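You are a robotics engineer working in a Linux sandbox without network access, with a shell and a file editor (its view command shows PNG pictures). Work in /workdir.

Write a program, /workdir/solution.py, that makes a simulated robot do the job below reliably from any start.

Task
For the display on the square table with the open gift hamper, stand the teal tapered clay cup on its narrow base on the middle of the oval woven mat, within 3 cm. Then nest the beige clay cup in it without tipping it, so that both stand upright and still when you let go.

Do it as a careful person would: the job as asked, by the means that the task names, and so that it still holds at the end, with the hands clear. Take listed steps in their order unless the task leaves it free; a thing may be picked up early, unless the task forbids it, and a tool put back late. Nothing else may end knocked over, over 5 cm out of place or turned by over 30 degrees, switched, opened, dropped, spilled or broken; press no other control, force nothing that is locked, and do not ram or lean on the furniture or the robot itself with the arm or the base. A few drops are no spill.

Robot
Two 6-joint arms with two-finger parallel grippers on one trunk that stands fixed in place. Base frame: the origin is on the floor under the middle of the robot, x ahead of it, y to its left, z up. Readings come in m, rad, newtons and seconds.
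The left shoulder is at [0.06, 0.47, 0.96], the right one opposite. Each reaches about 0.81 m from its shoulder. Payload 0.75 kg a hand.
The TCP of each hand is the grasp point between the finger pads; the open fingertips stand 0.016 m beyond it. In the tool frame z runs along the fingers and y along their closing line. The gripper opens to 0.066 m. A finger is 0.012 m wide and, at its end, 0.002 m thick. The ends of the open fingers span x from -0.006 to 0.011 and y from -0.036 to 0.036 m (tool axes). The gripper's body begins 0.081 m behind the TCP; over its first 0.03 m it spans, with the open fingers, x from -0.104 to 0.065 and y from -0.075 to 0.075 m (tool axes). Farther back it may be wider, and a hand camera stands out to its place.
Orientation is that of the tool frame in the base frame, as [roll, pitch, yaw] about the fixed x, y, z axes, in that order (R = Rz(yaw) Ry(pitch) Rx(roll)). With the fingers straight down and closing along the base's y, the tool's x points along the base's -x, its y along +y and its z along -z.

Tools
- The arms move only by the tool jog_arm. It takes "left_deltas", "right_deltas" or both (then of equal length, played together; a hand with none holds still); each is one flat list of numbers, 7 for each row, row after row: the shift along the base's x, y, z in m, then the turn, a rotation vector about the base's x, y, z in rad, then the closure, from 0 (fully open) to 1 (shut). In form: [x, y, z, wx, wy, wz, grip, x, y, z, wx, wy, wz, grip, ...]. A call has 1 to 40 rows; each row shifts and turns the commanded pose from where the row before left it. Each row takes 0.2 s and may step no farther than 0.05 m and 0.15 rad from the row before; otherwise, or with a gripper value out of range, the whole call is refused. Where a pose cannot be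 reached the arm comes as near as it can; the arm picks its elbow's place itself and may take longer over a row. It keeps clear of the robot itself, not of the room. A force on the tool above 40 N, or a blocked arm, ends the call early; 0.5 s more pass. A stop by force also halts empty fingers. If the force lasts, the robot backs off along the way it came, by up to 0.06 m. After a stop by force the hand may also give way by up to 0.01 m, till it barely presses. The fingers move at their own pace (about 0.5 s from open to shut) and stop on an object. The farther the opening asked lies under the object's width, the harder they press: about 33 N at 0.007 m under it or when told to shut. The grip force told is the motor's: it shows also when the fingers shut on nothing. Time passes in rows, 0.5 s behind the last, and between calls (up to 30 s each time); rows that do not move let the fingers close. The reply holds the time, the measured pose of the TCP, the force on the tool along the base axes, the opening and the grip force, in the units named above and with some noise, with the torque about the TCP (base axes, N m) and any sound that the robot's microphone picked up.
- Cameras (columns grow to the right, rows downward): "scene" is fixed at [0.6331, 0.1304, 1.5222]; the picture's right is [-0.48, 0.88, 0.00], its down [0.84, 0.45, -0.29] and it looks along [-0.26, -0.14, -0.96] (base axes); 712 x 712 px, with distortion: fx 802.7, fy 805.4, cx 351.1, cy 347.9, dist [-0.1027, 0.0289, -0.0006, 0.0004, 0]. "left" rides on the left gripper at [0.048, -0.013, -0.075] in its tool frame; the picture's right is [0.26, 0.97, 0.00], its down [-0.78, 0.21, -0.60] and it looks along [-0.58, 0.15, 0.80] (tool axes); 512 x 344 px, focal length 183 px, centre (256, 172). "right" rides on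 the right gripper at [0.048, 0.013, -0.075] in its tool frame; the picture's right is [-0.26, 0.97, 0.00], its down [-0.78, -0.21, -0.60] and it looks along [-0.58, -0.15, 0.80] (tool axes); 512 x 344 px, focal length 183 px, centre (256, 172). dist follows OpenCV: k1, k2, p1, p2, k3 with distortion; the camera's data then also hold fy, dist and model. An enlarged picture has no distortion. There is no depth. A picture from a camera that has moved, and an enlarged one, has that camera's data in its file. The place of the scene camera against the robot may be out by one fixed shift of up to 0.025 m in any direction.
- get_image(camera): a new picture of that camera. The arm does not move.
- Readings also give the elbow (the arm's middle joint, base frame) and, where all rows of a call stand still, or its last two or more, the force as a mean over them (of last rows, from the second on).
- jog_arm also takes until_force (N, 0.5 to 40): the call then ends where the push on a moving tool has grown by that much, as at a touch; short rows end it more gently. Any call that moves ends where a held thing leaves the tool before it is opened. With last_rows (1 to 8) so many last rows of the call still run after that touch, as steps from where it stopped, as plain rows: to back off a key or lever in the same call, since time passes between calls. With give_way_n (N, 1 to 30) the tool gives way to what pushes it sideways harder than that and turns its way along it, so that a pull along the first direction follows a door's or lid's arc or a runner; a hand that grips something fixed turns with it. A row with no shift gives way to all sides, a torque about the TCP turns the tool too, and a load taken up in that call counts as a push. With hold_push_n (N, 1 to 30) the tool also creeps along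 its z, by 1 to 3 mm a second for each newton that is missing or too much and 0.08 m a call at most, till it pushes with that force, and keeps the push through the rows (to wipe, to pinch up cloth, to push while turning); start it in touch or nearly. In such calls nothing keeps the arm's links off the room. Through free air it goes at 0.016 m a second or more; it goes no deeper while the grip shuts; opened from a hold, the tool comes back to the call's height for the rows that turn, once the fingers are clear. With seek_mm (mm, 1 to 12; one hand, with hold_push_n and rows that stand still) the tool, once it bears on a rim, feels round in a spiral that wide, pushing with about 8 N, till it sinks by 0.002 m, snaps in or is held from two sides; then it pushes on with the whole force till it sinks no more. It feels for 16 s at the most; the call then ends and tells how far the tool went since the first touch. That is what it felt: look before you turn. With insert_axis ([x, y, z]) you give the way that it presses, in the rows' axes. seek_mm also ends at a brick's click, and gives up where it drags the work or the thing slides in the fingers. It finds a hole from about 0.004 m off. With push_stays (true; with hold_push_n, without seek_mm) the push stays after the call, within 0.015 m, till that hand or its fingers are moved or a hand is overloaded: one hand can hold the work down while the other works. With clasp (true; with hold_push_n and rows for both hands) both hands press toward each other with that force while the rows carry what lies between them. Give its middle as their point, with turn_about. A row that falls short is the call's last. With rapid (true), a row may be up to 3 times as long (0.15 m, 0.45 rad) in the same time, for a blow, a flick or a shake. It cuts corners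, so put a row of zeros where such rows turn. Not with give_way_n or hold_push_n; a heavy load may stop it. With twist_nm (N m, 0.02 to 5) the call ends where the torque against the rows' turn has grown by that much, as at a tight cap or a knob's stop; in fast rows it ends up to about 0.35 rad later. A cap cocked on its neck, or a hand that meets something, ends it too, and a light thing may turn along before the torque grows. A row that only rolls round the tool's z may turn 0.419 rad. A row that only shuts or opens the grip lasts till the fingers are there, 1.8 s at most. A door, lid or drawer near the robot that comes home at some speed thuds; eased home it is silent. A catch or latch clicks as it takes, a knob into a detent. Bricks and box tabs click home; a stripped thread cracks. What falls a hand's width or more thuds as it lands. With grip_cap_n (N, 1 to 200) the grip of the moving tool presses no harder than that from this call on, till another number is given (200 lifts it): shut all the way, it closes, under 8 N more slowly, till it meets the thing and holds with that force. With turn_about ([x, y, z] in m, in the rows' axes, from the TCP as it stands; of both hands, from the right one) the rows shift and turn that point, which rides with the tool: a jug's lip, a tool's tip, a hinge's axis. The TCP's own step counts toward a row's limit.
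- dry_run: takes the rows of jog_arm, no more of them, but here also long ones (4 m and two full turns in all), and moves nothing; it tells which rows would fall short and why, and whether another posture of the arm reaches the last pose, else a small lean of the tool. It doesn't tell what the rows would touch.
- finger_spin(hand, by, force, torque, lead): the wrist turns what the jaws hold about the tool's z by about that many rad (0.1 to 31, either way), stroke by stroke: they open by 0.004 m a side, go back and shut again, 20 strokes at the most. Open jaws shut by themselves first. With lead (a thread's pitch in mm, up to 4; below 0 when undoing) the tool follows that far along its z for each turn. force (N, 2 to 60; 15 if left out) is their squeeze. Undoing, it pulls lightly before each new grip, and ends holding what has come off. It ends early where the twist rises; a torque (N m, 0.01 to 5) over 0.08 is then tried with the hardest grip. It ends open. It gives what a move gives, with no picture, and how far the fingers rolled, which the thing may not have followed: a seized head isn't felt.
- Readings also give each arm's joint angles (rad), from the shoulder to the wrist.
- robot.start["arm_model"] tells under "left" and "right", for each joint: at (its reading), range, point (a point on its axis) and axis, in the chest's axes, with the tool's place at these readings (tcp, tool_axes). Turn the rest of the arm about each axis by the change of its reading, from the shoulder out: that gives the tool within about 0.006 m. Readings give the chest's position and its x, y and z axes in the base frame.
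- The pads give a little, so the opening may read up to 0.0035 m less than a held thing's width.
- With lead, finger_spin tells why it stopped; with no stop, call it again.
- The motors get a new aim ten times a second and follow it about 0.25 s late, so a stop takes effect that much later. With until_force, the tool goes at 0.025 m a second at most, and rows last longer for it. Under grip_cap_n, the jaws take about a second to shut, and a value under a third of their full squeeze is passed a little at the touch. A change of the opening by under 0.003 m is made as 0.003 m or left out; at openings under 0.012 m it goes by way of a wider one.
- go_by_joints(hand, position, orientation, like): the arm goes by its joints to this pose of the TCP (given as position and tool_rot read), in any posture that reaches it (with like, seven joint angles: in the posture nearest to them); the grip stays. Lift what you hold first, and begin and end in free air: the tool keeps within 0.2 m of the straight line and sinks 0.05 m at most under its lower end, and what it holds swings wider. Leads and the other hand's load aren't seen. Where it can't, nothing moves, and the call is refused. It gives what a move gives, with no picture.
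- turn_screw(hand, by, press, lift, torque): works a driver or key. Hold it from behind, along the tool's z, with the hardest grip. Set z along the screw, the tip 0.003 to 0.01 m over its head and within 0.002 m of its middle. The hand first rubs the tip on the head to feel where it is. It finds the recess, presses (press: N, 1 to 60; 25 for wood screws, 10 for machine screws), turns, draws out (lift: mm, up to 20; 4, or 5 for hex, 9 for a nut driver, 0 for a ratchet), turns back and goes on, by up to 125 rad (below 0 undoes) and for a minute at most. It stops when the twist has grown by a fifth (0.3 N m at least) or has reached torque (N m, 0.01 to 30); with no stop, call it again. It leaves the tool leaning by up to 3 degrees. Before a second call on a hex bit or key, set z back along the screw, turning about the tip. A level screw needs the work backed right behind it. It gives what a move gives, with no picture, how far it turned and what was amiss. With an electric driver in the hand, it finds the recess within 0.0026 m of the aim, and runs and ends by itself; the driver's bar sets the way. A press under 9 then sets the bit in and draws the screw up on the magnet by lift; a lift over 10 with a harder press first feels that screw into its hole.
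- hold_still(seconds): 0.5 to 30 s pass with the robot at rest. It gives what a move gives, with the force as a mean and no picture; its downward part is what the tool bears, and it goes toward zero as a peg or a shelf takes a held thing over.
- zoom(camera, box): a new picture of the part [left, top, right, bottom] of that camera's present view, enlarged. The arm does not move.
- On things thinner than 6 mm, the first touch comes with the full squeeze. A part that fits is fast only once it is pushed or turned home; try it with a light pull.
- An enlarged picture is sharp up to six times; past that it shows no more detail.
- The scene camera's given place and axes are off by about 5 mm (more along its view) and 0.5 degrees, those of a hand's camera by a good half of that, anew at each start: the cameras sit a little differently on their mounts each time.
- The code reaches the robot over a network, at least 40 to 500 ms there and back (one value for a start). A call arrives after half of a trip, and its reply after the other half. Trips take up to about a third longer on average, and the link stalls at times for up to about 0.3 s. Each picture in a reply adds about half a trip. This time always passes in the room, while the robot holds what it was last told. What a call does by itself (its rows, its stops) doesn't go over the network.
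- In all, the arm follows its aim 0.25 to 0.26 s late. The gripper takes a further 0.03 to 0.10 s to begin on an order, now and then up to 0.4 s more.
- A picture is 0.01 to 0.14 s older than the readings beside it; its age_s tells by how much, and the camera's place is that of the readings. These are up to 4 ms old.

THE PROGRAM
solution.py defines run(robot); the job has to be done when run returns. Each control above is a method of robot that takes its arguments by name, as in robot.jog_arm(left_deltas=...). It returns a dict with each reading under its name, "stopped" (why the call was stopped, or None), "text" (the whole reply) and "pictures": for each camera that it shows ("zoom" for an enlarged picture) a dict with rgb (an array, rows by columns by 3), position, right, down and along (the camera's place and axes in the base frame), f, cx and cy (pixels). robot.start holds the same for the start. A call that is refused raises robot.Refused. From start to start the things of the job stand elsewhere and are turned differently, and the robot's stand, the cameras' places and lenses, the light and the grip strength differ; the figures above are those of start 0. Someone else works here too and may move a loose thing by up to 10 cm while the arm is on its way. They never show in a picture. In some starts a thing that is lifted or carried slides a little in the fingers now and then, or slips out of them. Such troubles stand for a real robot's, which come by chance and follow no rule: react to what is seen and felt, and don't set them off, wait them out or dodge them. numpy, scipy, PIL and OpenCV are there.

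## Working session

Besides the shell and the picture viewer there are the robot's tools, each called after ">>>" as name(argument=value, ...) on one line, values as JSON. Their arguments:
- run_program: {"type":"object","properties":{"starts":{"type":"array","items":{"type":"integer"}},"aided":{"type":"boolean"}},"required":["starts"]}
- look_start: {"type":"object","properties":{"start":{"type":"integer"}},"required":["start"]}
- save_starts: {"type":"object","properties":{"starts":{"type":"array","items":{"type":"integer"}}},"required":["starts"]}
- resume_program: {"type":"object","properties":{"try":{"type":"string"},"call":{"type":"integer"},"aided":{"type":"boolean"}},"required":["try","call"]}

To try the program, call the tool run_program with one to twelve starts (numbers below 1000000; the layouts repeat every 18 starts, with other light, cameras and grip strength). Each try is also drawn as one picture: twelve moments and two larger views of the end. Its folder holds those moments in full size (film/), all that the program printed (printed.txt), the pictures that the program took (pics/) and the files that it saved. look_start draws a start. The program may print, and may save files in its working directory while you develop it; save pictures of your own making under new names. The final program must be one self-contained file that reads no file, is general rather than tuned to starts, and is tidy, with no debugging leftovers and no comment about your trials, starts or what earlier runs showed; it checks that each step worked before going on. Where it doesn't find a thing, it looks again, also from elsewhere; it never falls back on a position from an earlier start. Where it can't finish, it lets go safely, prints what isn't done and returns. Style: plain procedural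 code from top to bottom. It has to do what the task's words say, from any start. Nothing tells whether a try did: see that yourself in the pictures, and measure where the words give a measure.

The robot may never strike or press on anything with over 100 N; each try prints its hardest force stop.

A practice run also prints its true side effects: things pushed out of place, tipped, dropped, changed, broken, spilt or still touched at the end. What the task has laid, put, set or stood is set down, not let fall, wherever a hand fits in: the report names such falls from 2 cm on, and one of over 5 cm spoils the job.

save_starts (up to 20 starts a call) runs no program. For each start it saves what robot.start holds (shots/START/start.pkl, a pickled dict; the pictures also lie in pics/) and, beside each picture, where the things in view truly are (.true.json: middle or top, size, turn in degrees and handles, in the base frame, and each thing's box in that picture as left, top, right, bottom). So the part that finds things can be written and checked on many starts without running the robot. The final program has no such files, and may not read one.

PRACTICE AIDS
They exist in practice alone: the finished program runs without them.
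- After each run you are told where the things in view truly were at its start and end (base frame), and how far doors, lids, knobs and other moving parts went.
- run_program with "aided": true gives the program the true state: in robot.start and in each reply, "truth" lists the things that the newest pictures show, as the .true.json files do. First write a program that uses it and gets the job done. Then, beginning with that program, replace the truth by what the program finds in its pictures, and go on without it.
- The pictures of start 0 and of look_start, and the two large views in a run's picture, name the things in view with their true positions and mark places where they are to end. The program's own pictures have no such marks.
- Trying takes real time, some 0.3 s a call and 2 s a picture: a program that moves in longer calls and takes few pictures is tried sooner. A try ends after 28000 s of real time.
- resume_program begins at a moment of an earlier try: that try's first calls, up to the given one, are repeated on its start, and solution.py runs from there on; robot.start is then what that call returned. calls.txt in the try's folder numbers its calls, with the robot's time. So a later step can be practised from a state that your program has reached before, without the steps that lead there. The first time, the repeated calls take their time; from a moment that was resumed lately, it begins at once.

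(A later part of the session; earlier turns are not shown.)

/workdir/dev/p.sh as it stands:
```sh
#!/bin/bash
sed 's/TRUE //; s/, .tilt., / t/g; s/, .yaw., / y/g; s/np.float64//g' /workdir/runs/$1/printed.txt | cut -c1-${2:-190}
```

>>> run_program(starts=[6], aided=true)

```text
start 6: the program ran to its end; ended at 124 s after 91 calls; force stops 1, the hardest at 40 N; side effects: none; picture: runs/008_start6/film.png
truly, at the start (base frame, m): clay cup middle [0.3, 0.709, 0.661], turned -90.0 degrees; oval woven mat middle [0.318, 0.487, 0.623], turned -90.0 degrees; clay cup middle [0.468, 0.373, 0.661], turned 66.0 degrees; agarbatti stick middle [0.345, 0.39, 0.712], turned -90.0 degrees; incense box middle [0.565, 0.394, 0.737], turned -98.0 degrees; snack jar middle [0.519, 0.528, 0.726], turned -101.0 degrees; incense holder middle [0.345, 0.381, 0.641], turned -90.0 degrees; snack jar middle [0.441, 0.629, 0.718], turned -117.0 degrees; spice jar middle [0.526, 0.601, 0.725], turned -109.0 degrees; incense box middle [0.507, 0.66, 0.756], turned -70.0 degrees; snack jar middle [0.397, 0.694, 0.717], turned -125.0 degrees; snack jar middle [0.467, 0.715, 0.736], turned -133.0 degrees; hamper lid middle [0.584, 0.686, 0.763], turned -57.0 degrees; hamper insert middle [0.485, 0.622, 0.654], turned -57.0 degrees; hamper box middle [0.508, 0.637, 0.672], turned -57.0 degrees
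truly, at the end (base frame, m): clay cup middle [0.316, 0.49, 0.667], turned -127.0 degrees; oval woven mat middle [0.319, 0.487, 0.623], turned -90.0 degrees; clay cup middle [0.316, 0.49, 0.712], turned 65.0 degrees; agarbatti stick middle [0.345, 0.39, 0.712], turned -90.0 degrees; incense holder middle [0.345, 0.381, 0.641], turned -90.0 degrees
3.1 -0.7  0.7] deg [-0.3  0.2 -0.2] F [-4.3, -1.2, 9.1] w 0.0050/33N 
#79 get_image left TRUE [([0.314, 0.49, 0.668], 'tilt', 2, 'yaw', -124.0), ([0.312, 0.488, 0.713], 'tilt', 1, 'yaw', 70.0)]
    look turn [-0.3 -1.1  1.3] (98) => skew [-2.4  0.2  8.9] shift [18. -5.  6.]
#80 109.9s l 2 rows d=[ 3.  1. -6.] -> [0.2823, 0.5067, 0.7399] err mm [1.1 1.9 3.4] deg [ 0.1 -0.7  0.4] F [-15.0, 1.5, 28.1] w 0.0050/33N 
#81 get_image left TRUE [([0.315, 0.491, 0.667], 'tilt', 0, 'yaw', -125.0), ([0.315, 0.49, 0.711], 'tilt', 3, 'yaw', 68.0)]
    look turn [-1.2  0.3 -0.6] (86) => skew [-3.5  0.7  8.3] shift [18. -5.  6.]
#82 111.1s l 2 rows d=[-1. -2. -8.] -> [0.2833, 0.5063, 0.7376] err mm [2.1 1.5 6.1] deg [-0.6 -0.4  0.2] F [2.7, 0.3, -5.7] w 0.0050/32N stopped in row 2 (left hand): the force on the tool passed its limit at 40 N (the readings are from after the stop); the commanded pose is now the measured one
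#83 get_image left TRUE [([0.316, 0.49, 0.667], 'tilt', 0, 'yaw', -126.0), ([0.316, 0.49, 0.712], 'tilt', 3, 'yaw', 67.0)]
    look turn [-0.8 -1.2  2.1] (76) => skew [-4.4 -0.5 10.4] shift [18. -5.  6.]
#84 112.5s l 3 rows d=[ -2.  -1. -10.] -> [0.2847, 0.5066, 0.7367] err mm [3.5 1.8 9.2] deg [ 0.1 -1.4  0.5] F [-10.7, 2.2, 31.1] w 0.0052/33N 
#85 get_image left TRUE [([0.316, 0.49, 0.667], 'tilt', 0, 'yaw', -127.0), ([0.316, 0.49, 0.711], 'tilt', 3, 'yaw', 66.0)]
    look turn [ 2.4  1.3 -1.9] (82) => skew [-1.9  0.7  8.5] shift [18. -5.  6.]
#86 113.9s l 2 rows d=[0. 0. 0.] -> [0.2809, 0.5054, 0.7315] err mm [-3.8 -1.2 -5.2] deg [-0.1  1.1 -0.5] F [-8.5, 0.0, 8.2] w 0.0302/0N 
#87 115.3s l 4 rows d=[ 4.  1. 55.] -> [0.28, 0.5043, 0.7788] err mm [-4.7 -2.3 -7.9] deg [-0.4  1.6 -0.7] F [-0.5, -0.8, -12.1] w 0.0302/0N 
#88 116.5s l 2 rows d=[0. 0. 0.] -> [0.282, 0.5054, 0.7798] err mm [2.  1.1 1. ] deg [ 0.2 -0.6  0.1] F [6.1, 1.6, -11.1] w 0.0442/0N 
#89 get_image left TRUE [([0.316, 0.49, 0.667], 'tilt', 0, 'yaw', -127.0), ([0.316, 0.49, 0.712], 'tilt', 3, 'yaw', 65.0)]
    look turn [-1.4 -0.3 -0.1] (131) => skew [-3.3  0.5  8.4] shift [18. -5.  6.]
    spot beige rim [0.3299 0.4882 0.7571] moved [ 0.9  4.6 11.2] tilt [-1.6 -0.6] spin -5 val 0.66 seen 0.82 sharp 1.00 tint 0.87
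#90 123.6s l 29 rows d=[-146. -322.  201.] -> [0.1424, 0.1888, 0.9735] err mm [ 6.   5.1 -7.3] deg [3.4 0.  0.1] F [0.4, 0.0, -10.3] w 0.0442/0N 
#91 get_image scene TRUE [([0.316, 0.49, 0.667], 'tilt', 0, 'yaw', -127.0), ([0.316, 0.49, 0.712], 'tilt', 3, 'yaw', 65.0)]
cpu 18.0
```

```bash
cd /workdir; dev/p.sh 008_start6 160 | sed 's/ deg \[[^]]*\]//' | head -150
```

```text
#1 4.0s l 17 rows d=[-229. -214.  -14.] -> [0.1366, 0.1872, 0.9718] err mm [ 0.2  3.5 -9. ] F [0.9, 0.6, -9.6] w 0.0660/0N 
#2 7.4s r 14 rows d=[-151. -214.   63.] -> [0.1379, -0.1846, 0.9815] err mm [ 1.5 -0.7  0.6] F [0.0, 0.4, -8.3] w 0.0660/0N 
#3 get_image scene [([0.3, 0.709, 0.661] t0 y-90.0), ([0.468, 0.373, 0.661] t0 y66.0)]
#4 zoom scene [([0.3, 0.709, 0.661] t0 y-90.0), ([0.468, 0.373, 0.661] t0 y66.0)]
    spot teal rim [0.3117 0.7065 0.7002] moved [-1.7 -2.3 -0.8] tilt [-1.5  0. ] spin 27 val 0.90 seen 1.00 sharp 1.03 tint 0.97
#5 zoom scene [([0.3, 0.709, 0.661] t0 y-90.0), ([0.468, 0.373, 0.661] t0 y66.0)]
    spot beige rim [0.482  0.3688 0.7001] moved [-2.3 -1.1 -0.9] tilt [0.  0.9] spin 2 val 0.77 seen 1.00 sharp 0.98 tint 0.75
    survey {'hamper': [0.516, 0.633, 5.29], 'mat': [0.33, 0.483, 1.562], 'carton': [0.579, 0.388, 1.432], 'holder': [0.359, 0.373, 0.0]} {'teal': [0.312, 0.707,
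    plan teal ('cost 1.82', 'left', (-1.0), array([ 30., -10., -50.]), [[0.312, 0.707, 0.728], [0.281, 0.591, 0.729], [0.33, 0.483, 0.729]])
#6 17.8s l 32 rows d=[181. 553.   4.] -> [0.3159, 0.7324, 0.9839] err mm [-1.7 -7.6  6.3] F [-4.6, -12.6, -3.5] w 0.0440/0N 
#7 get_image left [([0.3, 0.709, 0.661] t0 y-90.0), ([0.468, 0.373, 0.661] t0 y66.0)]
    look turn [-4.3 -4.1  4.8] (416) place [16.  2. 12.] (124) => skew [-4.3 -4.1  4.8] shift [16.  2. 12.]
    plan teal ('cost 1.96', 'left', (1.0), array([   0., -170., -210.]), [[0.312, 0.707, 0.76], [0.301, 0.593, 0.76], [0.33, 0.483, 0.76]])
#8 26.5s l 36 rows d=[-27.   5. -33.] -> [0.2907, 0.7423, 0.9439] err mm [ 1.4  4.6 -6.7] F [9.0, 14.8, 1.0] w 0.0440/0N 
#9 get_image left [([0.3, 0.709, 0.661] t0 y-90.0), ([0.468, 0.373, 0.661] t0 y66.0)]
    look turn [-3.8  1.3  0.1] (219) place [  7.  15. -28.] (92) => skew [-8.  -2.6  5.1] shift [ 23.  18. -16.]
#10 28.8s l 5 rows d=[  -8.  -20. -145.] -> [0.2831, 0.723, 0.8119] err mm [ 0.6  0.5 12.6] F [-0.1, 0.8, 5.5] w 0.0440/0N 
#11 29.6s l 1 rows d=[ -1.  -1. -13.] -> [0.2815, 0.7199, 0.7985] err mm [-1.  -2.6 -0.8] F [-2.6, -3.9, 6.0] w 0.0440/0N 
#12 get_image left [([0.3, 0.709, 0.661] t0 y-90.0), ([0.468, 0.373, 0.661] t0 y66.0)]
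    look turn [0.9 1.4 2.7] (118) place [-12. -16.  -5.] (47) => skew [-7.  -1.5  7.9] shift [ 11.   1. -21.]
    spot teal rim [0.3096 0.7053 0.6833] moved [ -2.   -1.2 -16.9] tilt [-0.1 -0.6] spin 48 val 0.87 seen 1.00 sharp 1.13 tint 0.88
#13 31.5s l 4 rows d=[ 11.  18. -66.] -> [0.2904, 0.7336, 0.7302] err mm [-2.2 -3.8 -2.4] F [-7.7, -9.9, 6.5] w 0.0440/0N 
#14 32.3s l 1 rows d=[2. 4. 0.] -> [0.2935, 0.7382, 0.7297] err mm [ 0.9  0.8 -0.5] F [-8.1, -10.6, 6.0] w 0.0440/0N 
#15 get_image left [([0.3, 0.709, 0.661] t0 y-90.0), ([0.468, 0.373, 0.661] t0 y66.0)]
    look turn [ 0.9 -2.8  1.1] (62) => skew [-6.3 -4.4  8.7] shift [ 11.   1. -21.]
    spot teal rim [0.3149 0.7083 0.6844] moved [5.3 3.  1.2] tilt [-0.1  0.2] spin 112 val 0.62 seen 0.79 sharp 1.09 tint 0.74
#16 34.1s l 3 rows d=[  4.   2. -27.] -> [0.296, 0.7415, 0.7031] err mm [-1.8  1.1  0.3] F [-9.4, -9.8, 7.5] w 0.0440/0N 
#17 34.9s l 1 rows d=[ 2. -1. -0.] -> [0.2979, 0.7406, 0.7026] err mm [ 0.1  0.2 -0.2] F [-5.3, -4.8, 8.2] w 0.0440/0N 
#18 get_image left [([0.3, 0.709, 0.661] t0 y-90.0), ([0.468, 0.373, 0.661] t0 y66.0)]
    look turn [0.4 2.4 0.6] (50) => skew [-5.7 -2.1  9.4] shift [ 11.   1. -21.]
    spot teal rim [0.3139 0.7096 0.6825] moved [-1.   1.3 -1.9] tilt [-1.1  0.8] spin 103 val 0.59 seen 0.73 sharp 1.08 tint 0.71
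#19 36.2s l 1 rows d=[-1.  1. -6.] -> [0.302, 0.7449, 0.6996] err mm [5.1 3.2 2.7] F [4.6, 3.9, 4.9] w 0.0440/0N 
#20 37.0s l 1 rows d=[-5. -3. -3.] -> [0.2985, 0.7432, 0.6972] err mm [1.6 1.5 0.3] F [3.0, 2.9, 4.2] w 0.0440/0N 
#21 37.8s l 1 rows d=[-2. -2. -0.] -> [0.2967, 0.7413, 0.6958] err mm [-0.2 -0.4 -1.1] F [3.7, 3.8, 2.8] w 0.0440/0N 
#22 39.2s l 2 rows d=[0. 0. 0.] -> [0.295, 0.7399, 0.6956] err mm [-1.7 -1.4 -0.2] F [1.4, 0.3, 6.7] w 0.0055/33N 
#23 get_image left [([0.302, 0.708, 0.661] t0 y-85.0), ([0.468, 0.373, 0.661] t0 y66.0)]
    look turn [ 2.4  1.3 -1.1] (68) => skew [-3.2 -0.9  8.3] shift [ 11.   1. -21.]
    spot teal rim [0.3155 0.7044 0.6745] moved [ 2.  -4.7 -6.5] tilt [ 1.  -0.9] spin 100 val 0.45 seen 0.50 sharp 0.85 tint 0.75
#24 41.2s l 4 rows d=[-2.  5. 68.] -> [0.2869, 0.7385, 0.7486] err mm [ -6.   -6.4 -14.5] F [5.1, 4.0, -12.0] w 0.0050/33N 
#25 42.4s l 2 rows d=[ 6.  6. 15.] -> [0.2894, 0.7429, 0.7619] err mm [-3.5 -2.  -1.2] F [-2.4, -1.3, -11.6] w 0.0050/33N 
#26 get_image left [([0.299, 0.71, 0.726] t2 y-85.0), ([0.468, 0.373, 0.661] t0 y66.0)]
    look turn [ 0.7 -0.6 -0.5] (134) => skew [-2.5 -1.5  7.8] shift [ 11.   1. -21.]
    spot teal rim [0.3103 0.7091 0.7443] moved [0.  1.6 3.2] tilt [3.  1.2] spin 98 val 0.46 seen 0.48 sharp 0.93 tint 0.81
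#27 45.2s l 8 rows d=[   3. -115.   14.] -> [0.2967, 0.6364, 0.7824] err mm [4.4 8.6 6.6] F [11.3, 8.4, -9.1] w 0.0050/33N 
#28 46.0s l 1 rows d=[-4. -9. -7.] -> [0.2957, 0.629, 0.7814] err mm [3.4 1.2 5.6] F [6.9, 6.3, -4.2] w 0.0050/33N 
#29 46.8s l 1 rows d=[-3. -1. -6.] -> [0.2935, 0.6283, 0.7801] err mm [1.2 0.5 4.3] F [-1.3, 0.3, 4.4] w 0.0050/33N 
#30 47.6s l 1 rows d=[-1. -0. -4.] -> [0.2908, 0.6269, 0.7757] err mm [-1.5 -0.9 -0.1] F [-4.7, -1.7, 3.2] w 0.0050/33N 
#31 get_image left [([0.289, 0.59, 0.743] t2 y-104.0), ([0.468, 0.373, 0.661] t0 y66.0)]
    look turn [-0.7  0.9 -0. ] (91) => skew [-3.2 -0.6  7.8] shift [ 11.   1. -21.]
    spot teal rim [0.2974 0.592  0.7622] moved [-2.  -0.2  1.6] tilt [1.1 1.8] spin 75 val 0.37 seen 0.46 sharp 1.19 tint 0.84
#32 50.4s l 8 rows d=[  45. -113.   -3.] -> [0.3323, 0.5141, 0.7707] err mm [-3.2  0.3 -2.4] F [-7.9, -1.2, 1.3] w 0.0050/33N 
#33 get_image left [([0.319, 0.481, 0.74] t2 y-124.0), ([0.468, 0.373, 0.661] t0 y66.0)]
    look turn [-0.3  1.3  0.2] (91) place [-3. 10.  4.] (25) => skew [-3.4  0.8  8.1] shift [ 11.   1. -21.]
    spot teal rim [0.3268 0.4798 0.7527] moved [-0.2 -3.3 -5.3] tilt [-4.5  0.9] spin 54 val 0.42 seen 0.50 sharp 1.12 tint 0.78
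#34 52.3s l 3 rows d=[  3.   3. -35.] -> [0.3381, 0.5178, 0.7389] err mm [2.7 0.5 2.8] F [-1.4, 0.0, 6.1] w 0.0050/33N 
#35 53.1s l 1 rows d=[-3. -1. -3.] -> [0.3391, 0.5171, 0.7365] err mm [ 3.7 -0.2  0.4] F [5.8, 1.2, 5.9] w 0.0050/33N 
#36 54.0s l 1 rows d=[-4.  0. -0.] -> [0.334, 0.5169, 0.7349] err mm [-1.4 -0.4 -1.2] F [6.1, 0.7, 3.6] w 0.0050/33N 
#37 55.2s l 3 rows d=[  1.   0. -11.] -> [0.3312, 0.5156, 0.7244] err mm [-4.2 -1.7  0.3] F [-5.9, -1.9, 6.0] w 0.0050/32N 
#38 56.4s l 2 rows d=[0. 0. 0.] -> [0.3314, 0.5161, 0.724] err mm [ 0.2  0.5 -0.4] F [-4.3, -2.4, 6.5] w 0.0301/0N 
#39 57.8s l 4 rows d=[-0. -1. 50.] -> [0.3308, 0.516, 0.7664] err mm [-0.4  0.4 -8. ] F [10.7, 1.6, -9.9] w 0.0301/0N 
#40 59.2s l 2 rows d=[0. 0. 0.] -> [0.3291, 0.5156, 0.7669] err mm [-1.7 -0.4  0.5] F [6.5, 0.2, -11.2] w 0.0442/0N 
#41 67.8s l 40 rows d=[-133. -305.  184.] -> [0.2034, 0.2122, 0.9519] err mm [7.7 1.6 1.4] F [5.4, -8.4, -2.2] w 0.0442/0N 
#42 69.8s l 7 rows d=[-59. -27.  30.] -> [0.1414, 0.1877, 0.9765] err mm [-2.7  2.4 -5.8] F [1.2, 0.1, -9.1] w 0.0442/0N 
#43 get_image scene [([0.315, 0.491, 0.667] t0 y-125.0), ([0.468, 0.373, 0.661] t0 y66.0)]
#44 zoom scene [([0.315, 0.491, 0.667] t0 y-125.0), ([0.468, 0.373, 0.661] t0 y66.0)]
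    spot teal rim [0.3289 0.4849 0.7005] moved [ 3.5  1.1 -0.5] tilt [0.  0.5] spin 58 val 0.81 seen 1.00 sharp 0.80 tint 0.90
#45 zoom scene [([0.315, 0.491, 0.667] t0 y-125.0), ([0.468, 0.373, 0.661] t0 y66.0)]
    spot beige rim [0.482  0.3688 0.7001] moved [-2.4 -1.1 -0.9] tilt [0. 1.] spin 2 val 0.76 seen 1.00 sharp 0.98 tint 0.77
    survey {'hamper': [0.516, 0.633, 5.29], 'mat': [0.33, 0.483, 1.567], 'carton': [0.579, 0.388, 1.434], 'holder': [0.359, 0.373, 0.0]} {'teal': [0.329, 0.485,
    plan beige ('cost 1.87', 'left', (1.0), array([  10., -120., -120.]), [[0.482, 0.369, 0.76], [0.405, 0.427, 0.808], [0.329, 0.485, 0.808]])
#46 77.7s l 20 rows d=[300. 197. -24.] -> [0.4398, 0.3811, 0.959] err mm [-1.6 -3.3  7. ] F [-16.3, 1.6, -4.6] w 0.0442/0N 
#47 get_image left [([0.315, 0.491, 0.667] t0 y-125.0), ([0.468, 0.373, 0.661] t0 y66.0)]
    look turn [-2.   1.3 -3.4] (182) place [ 6. -9. 26.] (73) => skew [-5.2  2.3  4.7] shift [17. -8.  4.]
    plan beige ('cost 2.54', 'left', (1.0), array([  10., -120., -120.]), [[0.482, 0.369, 0.76], [0.405, 0.427, 0.808], [0.329, 0.485, 0.808]])
#48 79.9s l 4 rows d=[-4. 13. -8.] -> [0.4386, 0.3937, 0.9508] err mm [ 3.1  0.  -0.5] F [9.7, -0.5, 5.3] w 0.0442/0N 
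#49 get_image left [([0.315, 0.491, 0.667] t0 y-125.0), ([0.468, 0.373, 0.661] t0 y66.0)]
    look turn [-0.1 -0.3  0.4] (142) place [-1.  1.  0.] (119) => skew [-5.3  2.   5.1] shift [16. -7.  4.]
#50 82.1s l 6 rows d=[  -2.   -1. -172.] -> [0.4369, 0.394, 0.7854] err mm [0.4 1.1 6.7] F [4.9, -0.3, 4.1] w 0.0442/0N 
#51 get_image left [([0.315, 0.491, 0.667] t0 y-125.0), ([0.468, 0.373, 0.661] t0 y66.0)]
    look turn [1.9 0.6 0.2] (105) place [8. 0. 6.] (57) => skew [-3.4  2.5  5.4] shift [24. -7. 10.]
    spot beige rim [0.4878 0.3637 0.7092] moved [ 5.9 -5.   9.1] tilt [0.1 0.5] spin -41 val 0.81 seen 0.93 sharp 1.16 tint 0.90
#52 84.2s l 4 rows d=[ -3.  -6. -58.] -> [0.434, 0.388, 0.726] err mm [-0.   0.5 -1.1] F [0.8, -0.2, 6.6] w 0.0442/0N 
#53 get_image left [([0.315, 0.491, 0.667] t0 y-125.0), ([0.468, 0.373, 0.661] t0 y66.0)]
    look turn [ 0.5 -0.1  0.3] (103) => skew [-3.   2.3  5.6] shift [24. -7. 10.]
    spot beige rim [0.4887 0.3625 0.7085] moved [ 0.9 -1.2 -0.7] tilt [0.7 0.8] spin -30 val 0.63 seen 0.80 sharp 0.95 tint 0.82
#54 86.0s l 3 rows d=[  1.  -2. -31.] -> [0.428, 0.3856, 0.6938] err mm [-6.9 -0.7 -1.7] F [-10.9, 1.3, 8.5] w 0.0442/0N 
#55 86.8s l 1 rows d=[7. 1. 0.] -> [0.4348, 0.3858, 0.6927] err mm [-0.1 -0.5 -1.1] F [-12.6, 1.1, 8.4] w 0.0442/0N 
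#56 get_image left [([0.315, 0.491, 0.667] t0 y-125.0), ([0.468, 0.373, 0.661] t0 y66.0)]
    look turn [-0.  -0.4  1.6] (94) => skew [-3.   1.9  7.3] shift [24. -7. 10.]
    spot beige rim [0.4894 0.362  0.7077] moved [ 0.7 -0.5 -0.8] tilt [0.6 0.5] spin -23 val 0.64 seen 0.73 sharp 1.02 tint 0.80
#57 88.4s l 1 rows d=[ 1.  0. -2.] -> [0.4371, 0.3866, 0.6909] err mm [1.5 0.8 0.3] F [-15.0, 1.7, 8.0] w 0.0442/0N 
#58 89.6s l 2 rows d=[0. 0. 0.] -> [0.4372, 0.3871, 0.6904] err mm [ 0.1  0.5 -0.5] F [-11.7, 2.1, 6.9] w 0.0050/33N 
#59 get_image left [([0.315, 0.491, 0.667] t0 y-125.0), ([0.471, 0.374, 0.662] t2 y70.0)]
    look turn [-0.1 -0.3  0.4] (61) => skew [-3.2  1.6  7.7] shift [24. -7. 10.]
    spot beige rim [0.4915 0.365  0.709 ] moved [2.  2.7 1.1] tilt [-1.8 -0.4] spin -17 val 0.40 seen 0.45 sharp 0.87 tint 0.63
#60 91.4s l 3 rows d=[-2. -2. 59.] -> [0.4332, 0.3846, 0.7364] err mm [ -1.9  -0.  -13.4] F [13.9, -1.7, -12.6] w 0.0050/33N 
#61 92.4s l 2 rows d=[ 2.  0. 13.] -> [0.4358, 0.3849, 0.7503] err mm [0.7 0.3 0.5] F [15.4, -1.4, -11.8] w 0.0050/33N 
#62 get_image left [([0.315, 0.491, 0.667] t0 y-125.0), ([0.468, 0.37, 0.721] t1 y70.0)]
    look turn [-0.5  0.1 -0. ] (95) => skew [-3.7  1.8  7.7] shift [24. -7. 10.]
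    spot beige rim [0.4911 0.3621 0.7678] moved [ 0.9 -0.4 -0.3] tilt [0.2 0.8] spin -21 val 0.46 seen 0.45 sharp 0.92 tint 0.82
#63 95.2s l 8 rows d=[-85.  65.  40.] -> [0.354, 0.4473, 0.7968] err mm [ 3.7 -2.5  6.8] F [13.2, -1.1, -10.3] w 0.0050/32N 
#64 96.0s l 1 rows d=[-4.  3. -7.] -> [0.3504, 0.4501, 0.7944] err mm [0.1 0.3 4.4] F [9.7, -1.1, -2.0] w 0.0050/33N 
#65 get_image left [([0.315, 0.491, 0.667] t0 y-125.0), ([0.384, 0.433, 0.766] t1 y70.0)]
    look turn [ 0.1 -0.5  0.1] (92) => skew [-3.6  1.3  7.8] shift [24. -7. 10.]
    spot beige rim [0.4053 0.427  0.8126] moved [-0.1 -0.  -0.3] tilt [-0.2 -0.8] spin -18 val 0.49 seen 0.46 sharp 1.16 tint 0.85
#66 98.8s l 8 rows d=[-77.  58.  -4.] -> [0.2741, 0.5065, 0.7897] err mm [ 0.3 -1.5 -0.6] F [14.1, 2.1, -10.3] w 0.0050/33N 
#67 get_image left [([0.315, 0.491, 0.667] t0 y-125.0), ([0.308, 0.489, 0.76] t1 y70.0)]
    look turn [ 0.4 -0.8 -0.1] (93) place [-6.  2. -4.] (44) => skew [-3.3  0.5  7.6] shift [18. -5.  6.]
    spot beige rim [0.3226 0.4853 0.804 ] moved [-0.2  0.1  0. ] tilt [-0.  -0.4] spin -15 val 0.49 seen 0.45 sharp 1.09 tint 0.86
#68 get_image left [([0.315, 0.491, 0.667] t0 y-125.0), ([0.308, 0.489, 0.76] t1 y70.0)]
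    look turn [-0.1  0.2  0.2] (102) => skew [-3.3  0.8  7.9] shift [18. -5.  6.]
    spot beige rim [0.3226 0.4855 0.8041] moved [-0.2  0.1  0.2] tilt [-0.2 -0.1] spin -14 val 0.48 seen 0.45 sharp 1.06 tint 0.84
    spot teal rim [0.329  0.4836 0.7058] moved [ 0.1 -1.3 -1.2] tilt [0.  0.2] spin 9 val 0.39 seen 0.55 sharp 0.78 tint 0.42
#69 101.3s l 1 rows d=[ 6. -2. -3.] -> [0.2761, 0.5057, 0.7899] err mm [-4.4  1.1  3.3] F [-9.7, -2.6, 1.7] w 0.0050/33N 
#70 102.1s l 1 rows d=[ 4. -1. -3.] -> [0.2814, 0.5052, 0.7876] err mm [0.9 0.6 1. ] F [-9.9, -1.4, 4.4] w 0.0050/33N 
#71 get_image left [([0.315, 0.491, 0.667] t0 y-125.0), ([0.316, 0.488, 0.758] t1 y70.0)]
    look turn [-0.6 -0.9  0.8] (91) => skew [-4.  -0.1  8.6] shift [18. -5.  6.]
    spot beige rim [0.3295 0.4849 0.8028] moved [-0.4  0.3  0.2] tilt [-0.4 -1.4] spin -8 val 0.51 seen 0.45 sharp 1.11 tint 0.85
    spot teal NONE
#72 104.0s l 2 rows d=[ -1.  -1. -21.] -> [0.2803, 0.5035, 0.7673] err mm [-0.4 -0.4  0.9] F [-10.9, -1.1, 6.5] w 0.0050/33N 
#73 get_image left [([0.315, 0.491, 0.667] t0 y-125.0), ([0.313, 0.488, 0.736] t1 y70.0)]
    look turn [ 1.3  1.6 -1.7] (71) => skew [-2.5  1.5  7. ] shift [18. -5.  6.]
    spot beige rim [0.3283 0.4821 0.7806] moved [-0.  0. -0.] tilt [1.1 1.5] spin -10 val 0.54 seen 0.45 sharp 1.13 tint 0.83
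    spot teal NONE
#74 106.1s l 2 rows d=[  1.   1. -21.] -> [0.2852, 0.5046, 0.747] err mm [ 4.  -0.2  0.5] F [-3.2, -1.7, 6.3] w 0.0050/33N 
#75 106.9s l 1 rows d=[-4.  0. -1.] -> [0.2854, 0.5066, 0.7468] err mm [4.2 1.8 0.3] F [5.3, 0.3, 4.1] w 0.0050/33N 
#76 107.7s l 1 rows d=[-4. -2. -0.] -> [0.281, 0.5057, 0.746] err mm [-0.2  0.9 -0.5] F [5.2, 2.1, 1.2] w 0.0050/33N 
#77 get_image left [([0.315, 0.491, 0.667] t0 y-124.0), ([0.315, 0.491, 0.716] t0 y71.0)]
    look turn [ 0.6 -0.2  0.6] (78) => skew [-2.   1.3  7.6] shift [18. -5.  6.]
#78 108.7s l 1 rows d=[ 0. -1. -5.] -> [0.2781, 0.5041, 0.7422] err mm [-3.1 -0.7  0.7] F [-4.3, -1.2, 9.1] w 0.0050/33N 
#79 get_image left [([0.314, 0.49, 0.668] t2 y-124.0), ([0.312, 0.488, 0.713] t1 y70.0)]
    look turn [-0.3 -1.1  1.3] (98) => skew [-2.4  0.2  8.9] shift [18. -5.  6.]
#80 109.9s l 2 rows d=[ 3.  1. -6.] -> [0.2823, 0.5067, 0.7399] err mm [1.1 1.9 3.4] F [-15.0, 1.5, 28.1] w 0.0050/33N 
#81 get_image left [([0.315, 0.491, 0.667] t0 y-125.0), ([0.315, 0.49, 0.711] t3 y68.0)]
    look turn [-1.2  0.3 -0.6] (86) => skew [-3.5  0.7  8.3] shift [18. -5.  6.]
#82 111.1s l 2 rows d=[-1. -2. -8.] -> [0.2833, 0.5063, 0.7376] err mm [2.1 1.5 6.1] F [2.7, 0.3, -5.7] w 0.0050/32N stopped in row 2 (left
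#83 get_image left [([0.316, 0.49, 0.667] t0 y-126.0), ([0.316, 0.49, 0.712] t3 y67.0)]
    look turn [-0.8 -1.2  2.1] (76) => skew [-4.4 -0.5 10.4] shift [18. -5.  6.]
#84 112.5s l 3 rows d=[ -2.  -1. -10.] -> [0.2847, 0.5066, 0.7367] err mm [3.5 1.8 9.2] F [-10.7, 2.2, 31.1] w 0.0052/33N 
#85 get_image left [([0.316, 0.49, 0.667] t0 y-127.0), ([0.316, 0.49, 0.711] t3 y66.0)]
    look turn [ 2.4  1.3 -1.9] (82) => skew [-1.9  0.7  8.5] shift [18. -5.  6.]
#86 113.9s l 2 rows d=[0. 0. 0.] -> [0.2809, 0.5054, 0.7315] err mm [-3.8 -1.2 -5.2] F [-8.5, 0.0, 8.2] w 0.0302/0N 
#87 115.3s l 4 rows d=[ 4.  1. 55.] -> [0.28, 0.5043, 0.7788] err mm [-4.7 -2.3 -7.9] F [-0.5, -0.8, -12.1] w 0.0302/0N 
#88 116.5s l 2 rows d=[0. 0. 0.] -> [0.282, 0.5054, 0.7798] err mm [2.  1.1 1. ] F [6.1, 1.6, -11.1] w 0.0442/0N 
#89 get_image left [([0.316, 0.49, 0.667] t0 y-127.0), ([0.316, 0.49, 0.712] t3 y65.0)]
    look turn [-1.4 -0.3 -0.1] (131) => skew [-3.3  0.5  8.4] shift [18. -5.  6.]
    spot beige rim [0.3299 0.4882 0.7571] moved [ 0.9  4.6 11.2] tilt [-1.6 -0.6] spin -5 val 0.66 seen 0.82 sharp 1.00 tint 0.87
#90 123.6s l 29 rows d=[-146. -322.  201.] -> [0.1424, 0.1888, 0.9735] err mm [ 6.   5.1 -7.3] F [0.4, 0.0, -10.3] w 0.0442/0N 
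#91 get_image scene [([0.316, 0.49, 0.667] t0 y-127.0), ([0.316, 0.49, 0.712] t3 y65.0)]
cpu 18.0
```

```bash
cd /workdir && ls -la . src dev runs && cat src/a_head.py
```

```text
.:
total 84
drwxr-xr-x  9 agent agent  4096 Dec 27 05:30 .
drwxr-xr-x 22 root  root   4096 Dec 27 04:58 ..
drwxr-xr-x  2 agent agent  4096 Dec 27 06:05 dev
drwxr-xr-x  2 agent agent  4096 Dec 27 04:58 pics
drwxr-xr-x  7 agent agent  4096 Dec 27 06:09 runs
drwxr-xr-x 60 agent agent  4096 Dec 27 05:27 shots
-rw-r--r--  1 agent agent 48701 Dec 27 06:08 solution.py
drwxr-xr-x  2 agent agent  4096 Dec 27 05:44 src
drwxr-xr-x  3 agent agent  4096 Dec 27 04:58 start0
drwxr-xr-x  2 agent agent  4096 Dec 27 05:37 view

dev:
total 140
drwxr-xr-x 2 agent agent  4096 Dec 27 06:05 .
drwxr-xr-x 9 agent agent  4096 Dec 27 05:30 ..
-rwxr-xr-x 1 agent agent   169 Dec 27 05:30 build.sh
-rw-r--r-- 1 agent agent  3447 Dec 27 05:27 common.py
-rw-r--r-- 1 agent agent 31905 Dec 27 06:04 maps.pkl
-rw-r--r-- 1 agent agent   801 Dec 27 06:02 mkmaps.py
-rw-r--r-- 1 agent agent   494 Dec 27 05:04 mont.py
-rwxr-xr-x 1 agent agent   131 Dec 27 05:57 p.sh
-rw-r--r-- 1 agent agent  4454 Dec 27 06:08 shim.py
-rw-r--r-- 1 agent agent 44247 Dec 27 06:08 sol.py
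-rw-r--r-- 1 agent agent  1636 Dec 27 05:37 t_fit.py
-rw-r--r-- 1 agent agent   982 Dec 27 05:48 t_lag.py
-rw-r--r-- 1 agent agent  1809 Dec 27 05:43 t_plan.py
-rw-r--r-- 1 agent agent  1729 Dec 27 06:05 t_reg.py
-rw-r--r-- 1 agent agent  1291 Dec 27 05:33 t_scene.py
-rw-r--r-- 1 agent agent  2906 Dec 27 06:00 t_vp.py
-rw-r--r-- 1 agent agent  1608 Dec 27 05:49 x_nest.py

runs:
total 28
drwxr-xr-x 7 agent agent 4096 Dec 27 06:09 .
drwxr-xr-x 9 agent agent 4096 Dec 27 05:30 ..
drwxr-xr-x 4 agent agent 4096 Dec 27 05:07 002_start0
drwxr-xr-x 4 agent agent 4096 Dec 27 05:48 005_start0
drwxr-xr-x 4 agent agent 4096 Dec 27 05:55 006_start0
drwxr-xr-x 4 agent agent 4096 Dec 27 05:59 007_start6
drwxr-xr-x 4 agent agent 4096 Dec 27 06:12 008_start6

src:
total 64
drwxr-xr-x 2 agent agent  4096 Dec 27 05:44 .
drwxr-xr-x 9 agent agent  4096 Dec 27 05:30 ..
-rw-r--r-- 1 agent agent  4597 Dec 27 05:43 a_head.py
-rw-r--r-- 1 agent agent 18511 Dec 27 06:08 b_see.py
-rw-r--r-- 1 agent agent  9060 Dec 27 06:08 c_plan.py
-rw-r--r-- 1 agent agent  2895 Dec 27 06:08 d_move.py
-rw-r--r-- 1 agent agent  9184 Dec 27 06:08 e_job.py
"""Stand the teal clay cup on the middle of the woven mat, then nest the beige cup in it."""
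import cv2
import numpy as np
from scipy.ndimage import map_coordinates
from scipy.spatial.transform import Rotation

HANDS = ("left", "right")
UP = np.array([0.0, 0.0, 1.0])

# Sizes of the furniture and the things, in m.
TABLE_TOP = 0.62
TABLE_REACH = 0.42  # no part of the table lies farther from the hamper
MAT_HALF = (0.154, 0.088)
MAT_THICK = 0.006
CUP_HEIGHT = 0.081
RIM_RADIUS = 0.038
MOUTH_RADIUS = 0.0348
WALL_RADIUS = 0.034
WALL_LEAN = np.radians(5)
CUP_OVAL = np.array([1.026, 0.974, 1.0])
CUP_RINGS = ((0.021, -0.081), (0.032, -0.0415), (0.0355, -0.004))  # radius, height from the rim
CUP_FLOOR = (0.0185, -0.075)
NEST_RISE = 0.036
HOLDER_RADIUS = 0.045
STICK_HEIGHT = 0.168
STICK_SWAY = 0.022
CARTON_HALF = (0.0275, 0.013, 0.1175)
HAMPER_HALF = (0.145, 0.1, 0.0525)

# Upright bodies to keep clear of: x and y on their thing, half sizes, rounding, height over the table.
COLUMNS = {
    "hamper": ((0, 0, 0.145, 0.1, 0, 0.105), (0, 0, 0.135, 0.09, 0, 0.15),
               (0, 0.0325, 0.135, 0.0675, 0, 0.21), (0, 0.0925, 0.148, 0.0425, 0, 0.285)),
    "carton": ((0, 0, *CARTON_HALF[:2], 0, 2 * CARTON_HALF[2]),),
    "holder": ((0, 0, 0, 0, HOLDER_RADIUS, 0.036), (0, 0, 0, 0, STICK_SWAY, STICK_HEIGHT)),
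}
ROBOT_PLATE = (0, 0, 0, 0.17, 0.6, 0, 0.83)  # x, y, turn, half sizes, rounding, top

# The hand as balls in the tool's axes: x, y, z, radius. A finger's y counts from its pad.
FINGER_BALLS = ((0.002, 0.002, 0.011, 0.007), (0.002, 0.007, -0.01, 0.012),
                (0.002, 0.013, -0.03, 0.015), (0.001, 0.017, -0.055, 0.019))
BODY_BALLS = ([(x, y, -0.085, 0.018) for x in (-0.015, 0.007) for y in np.linspace(-0.06, 0.06, 6)]
              + [(x, 0, -0.107, 0.031) for x in (-0.088, -0.07)]
              + [(0.052, y, -0.08, 0.017) for y in (-0.012, 0.012)]
              + [(0, 0, z, 0.042) for z in (-0.12, -0.16, -0.2)])
FOREARM_RADIUS = 0.045
FULL_OPENING = 0.066

# Choices for the motions, in m and rad.
OPENING = 0.044
GRIP_DEPTH = 0.007
HOVER = 0.09
LIFT = 0.028
FORBIDDEN = 100
TRAVEL_HEIGHT = 1.15  # of the wrist
PARK = (1.31, 0.28)  # the arm's inward turn and the wrist's distance from the shoulder

# A finger's sections in the tool's axes: z, span in x, span outward from the pad.
FINGER_SECTIONS = ((0.017, (-0.006, 0.011), (-0.001, 0.004)), (-0.03, (-0.012, 0.016), (-0.001, 0.027)),
                   (-0.06, (-0.016, 0.019), (-0.001, 0.035)))

# Middle and spread of each colour in log(red / green) and log(green / blue).
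COLOURS = {
    "teal": ((-0.70, 0.02), (0.42, 0.22)),
    "beige": ((0.22, 0.40), (0.12, 0.16)),
    "white": ((0.03, 0.13), (0.11, 0.11)),
    "green": ((-0.17, 0.45), (0.19, 0.24)),
    "red": ((0.82, 0.52), (0.20, 0.22)),
    "woven": ((0.46, 0.52), (0.20, 0.24)),
    "olive": ((0.19, 0.64), (0.10, 0.17)),
    "ochre": ((0.45, 1.25), (0.30, 0.45)),
}


# ---------------------------------------------------------------- geometry

def unit(v):
    return v / np.maximum(np.linalg.norm(v, axis=-1, keepdims=True), 1e-9)


def turned(vector):
    """Rotation matrices of rotation vectors."""
    vector = np.asarray(vector, float)
    return Rotation.from_rotvec(vector.reshape(-1, 3)).as_matrix().reshape(vector.shape + (3,))


def turn_between(a, b):
    """Rotation vector that takes the axes a to the axes b."""
    return Rotation.from_matrix(b @ a.T).as_rotvec()


def righting(axis):
    """Rotation vector that makes a nearly upright axis vertical."""
    across = np.cross(axis, UP)
    return unit(across) * np.arctan2(np.linalg.norm(across), axis[2])


def ring(radius, height, count):
    angle = np.linspace(0, 2 * np.pi, count, endpoint=False)
    return np.c_[radius * np.cos(angle), radius * np.sin(angle), np.full(count, height)]


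def lattice(*axes):
    return np.stack(np.meshgrid(*axes, indexing="ij"), -1).reshape(-1, len(axes))


def level_distance(a, b):
    return np.linalg.norm((a - b)[..., :2], axis=-1)


def climb(score, start, spread, rounds=10, count=160):
    """Best parameters near start, by cross-entropy search; score takes many rows at once."""
    rng = np.random.default_rng(0)
    mean, cover = np.zeros(len(start)), np.eye(len(start))
    for _ in range(rounds):
        tries = rng.multivariate_normal(mean, cover, count)
        best = tries[np.argsort(-score(start + tries * spread))[:count // 8]]
        cover = 0.35 * cover + 0.65 * (best - mean).T @ (best - mean) / len(best)
        mean = best.mean(0)
    found = start + mean * spread
    return found, score(found[None])[0]
```

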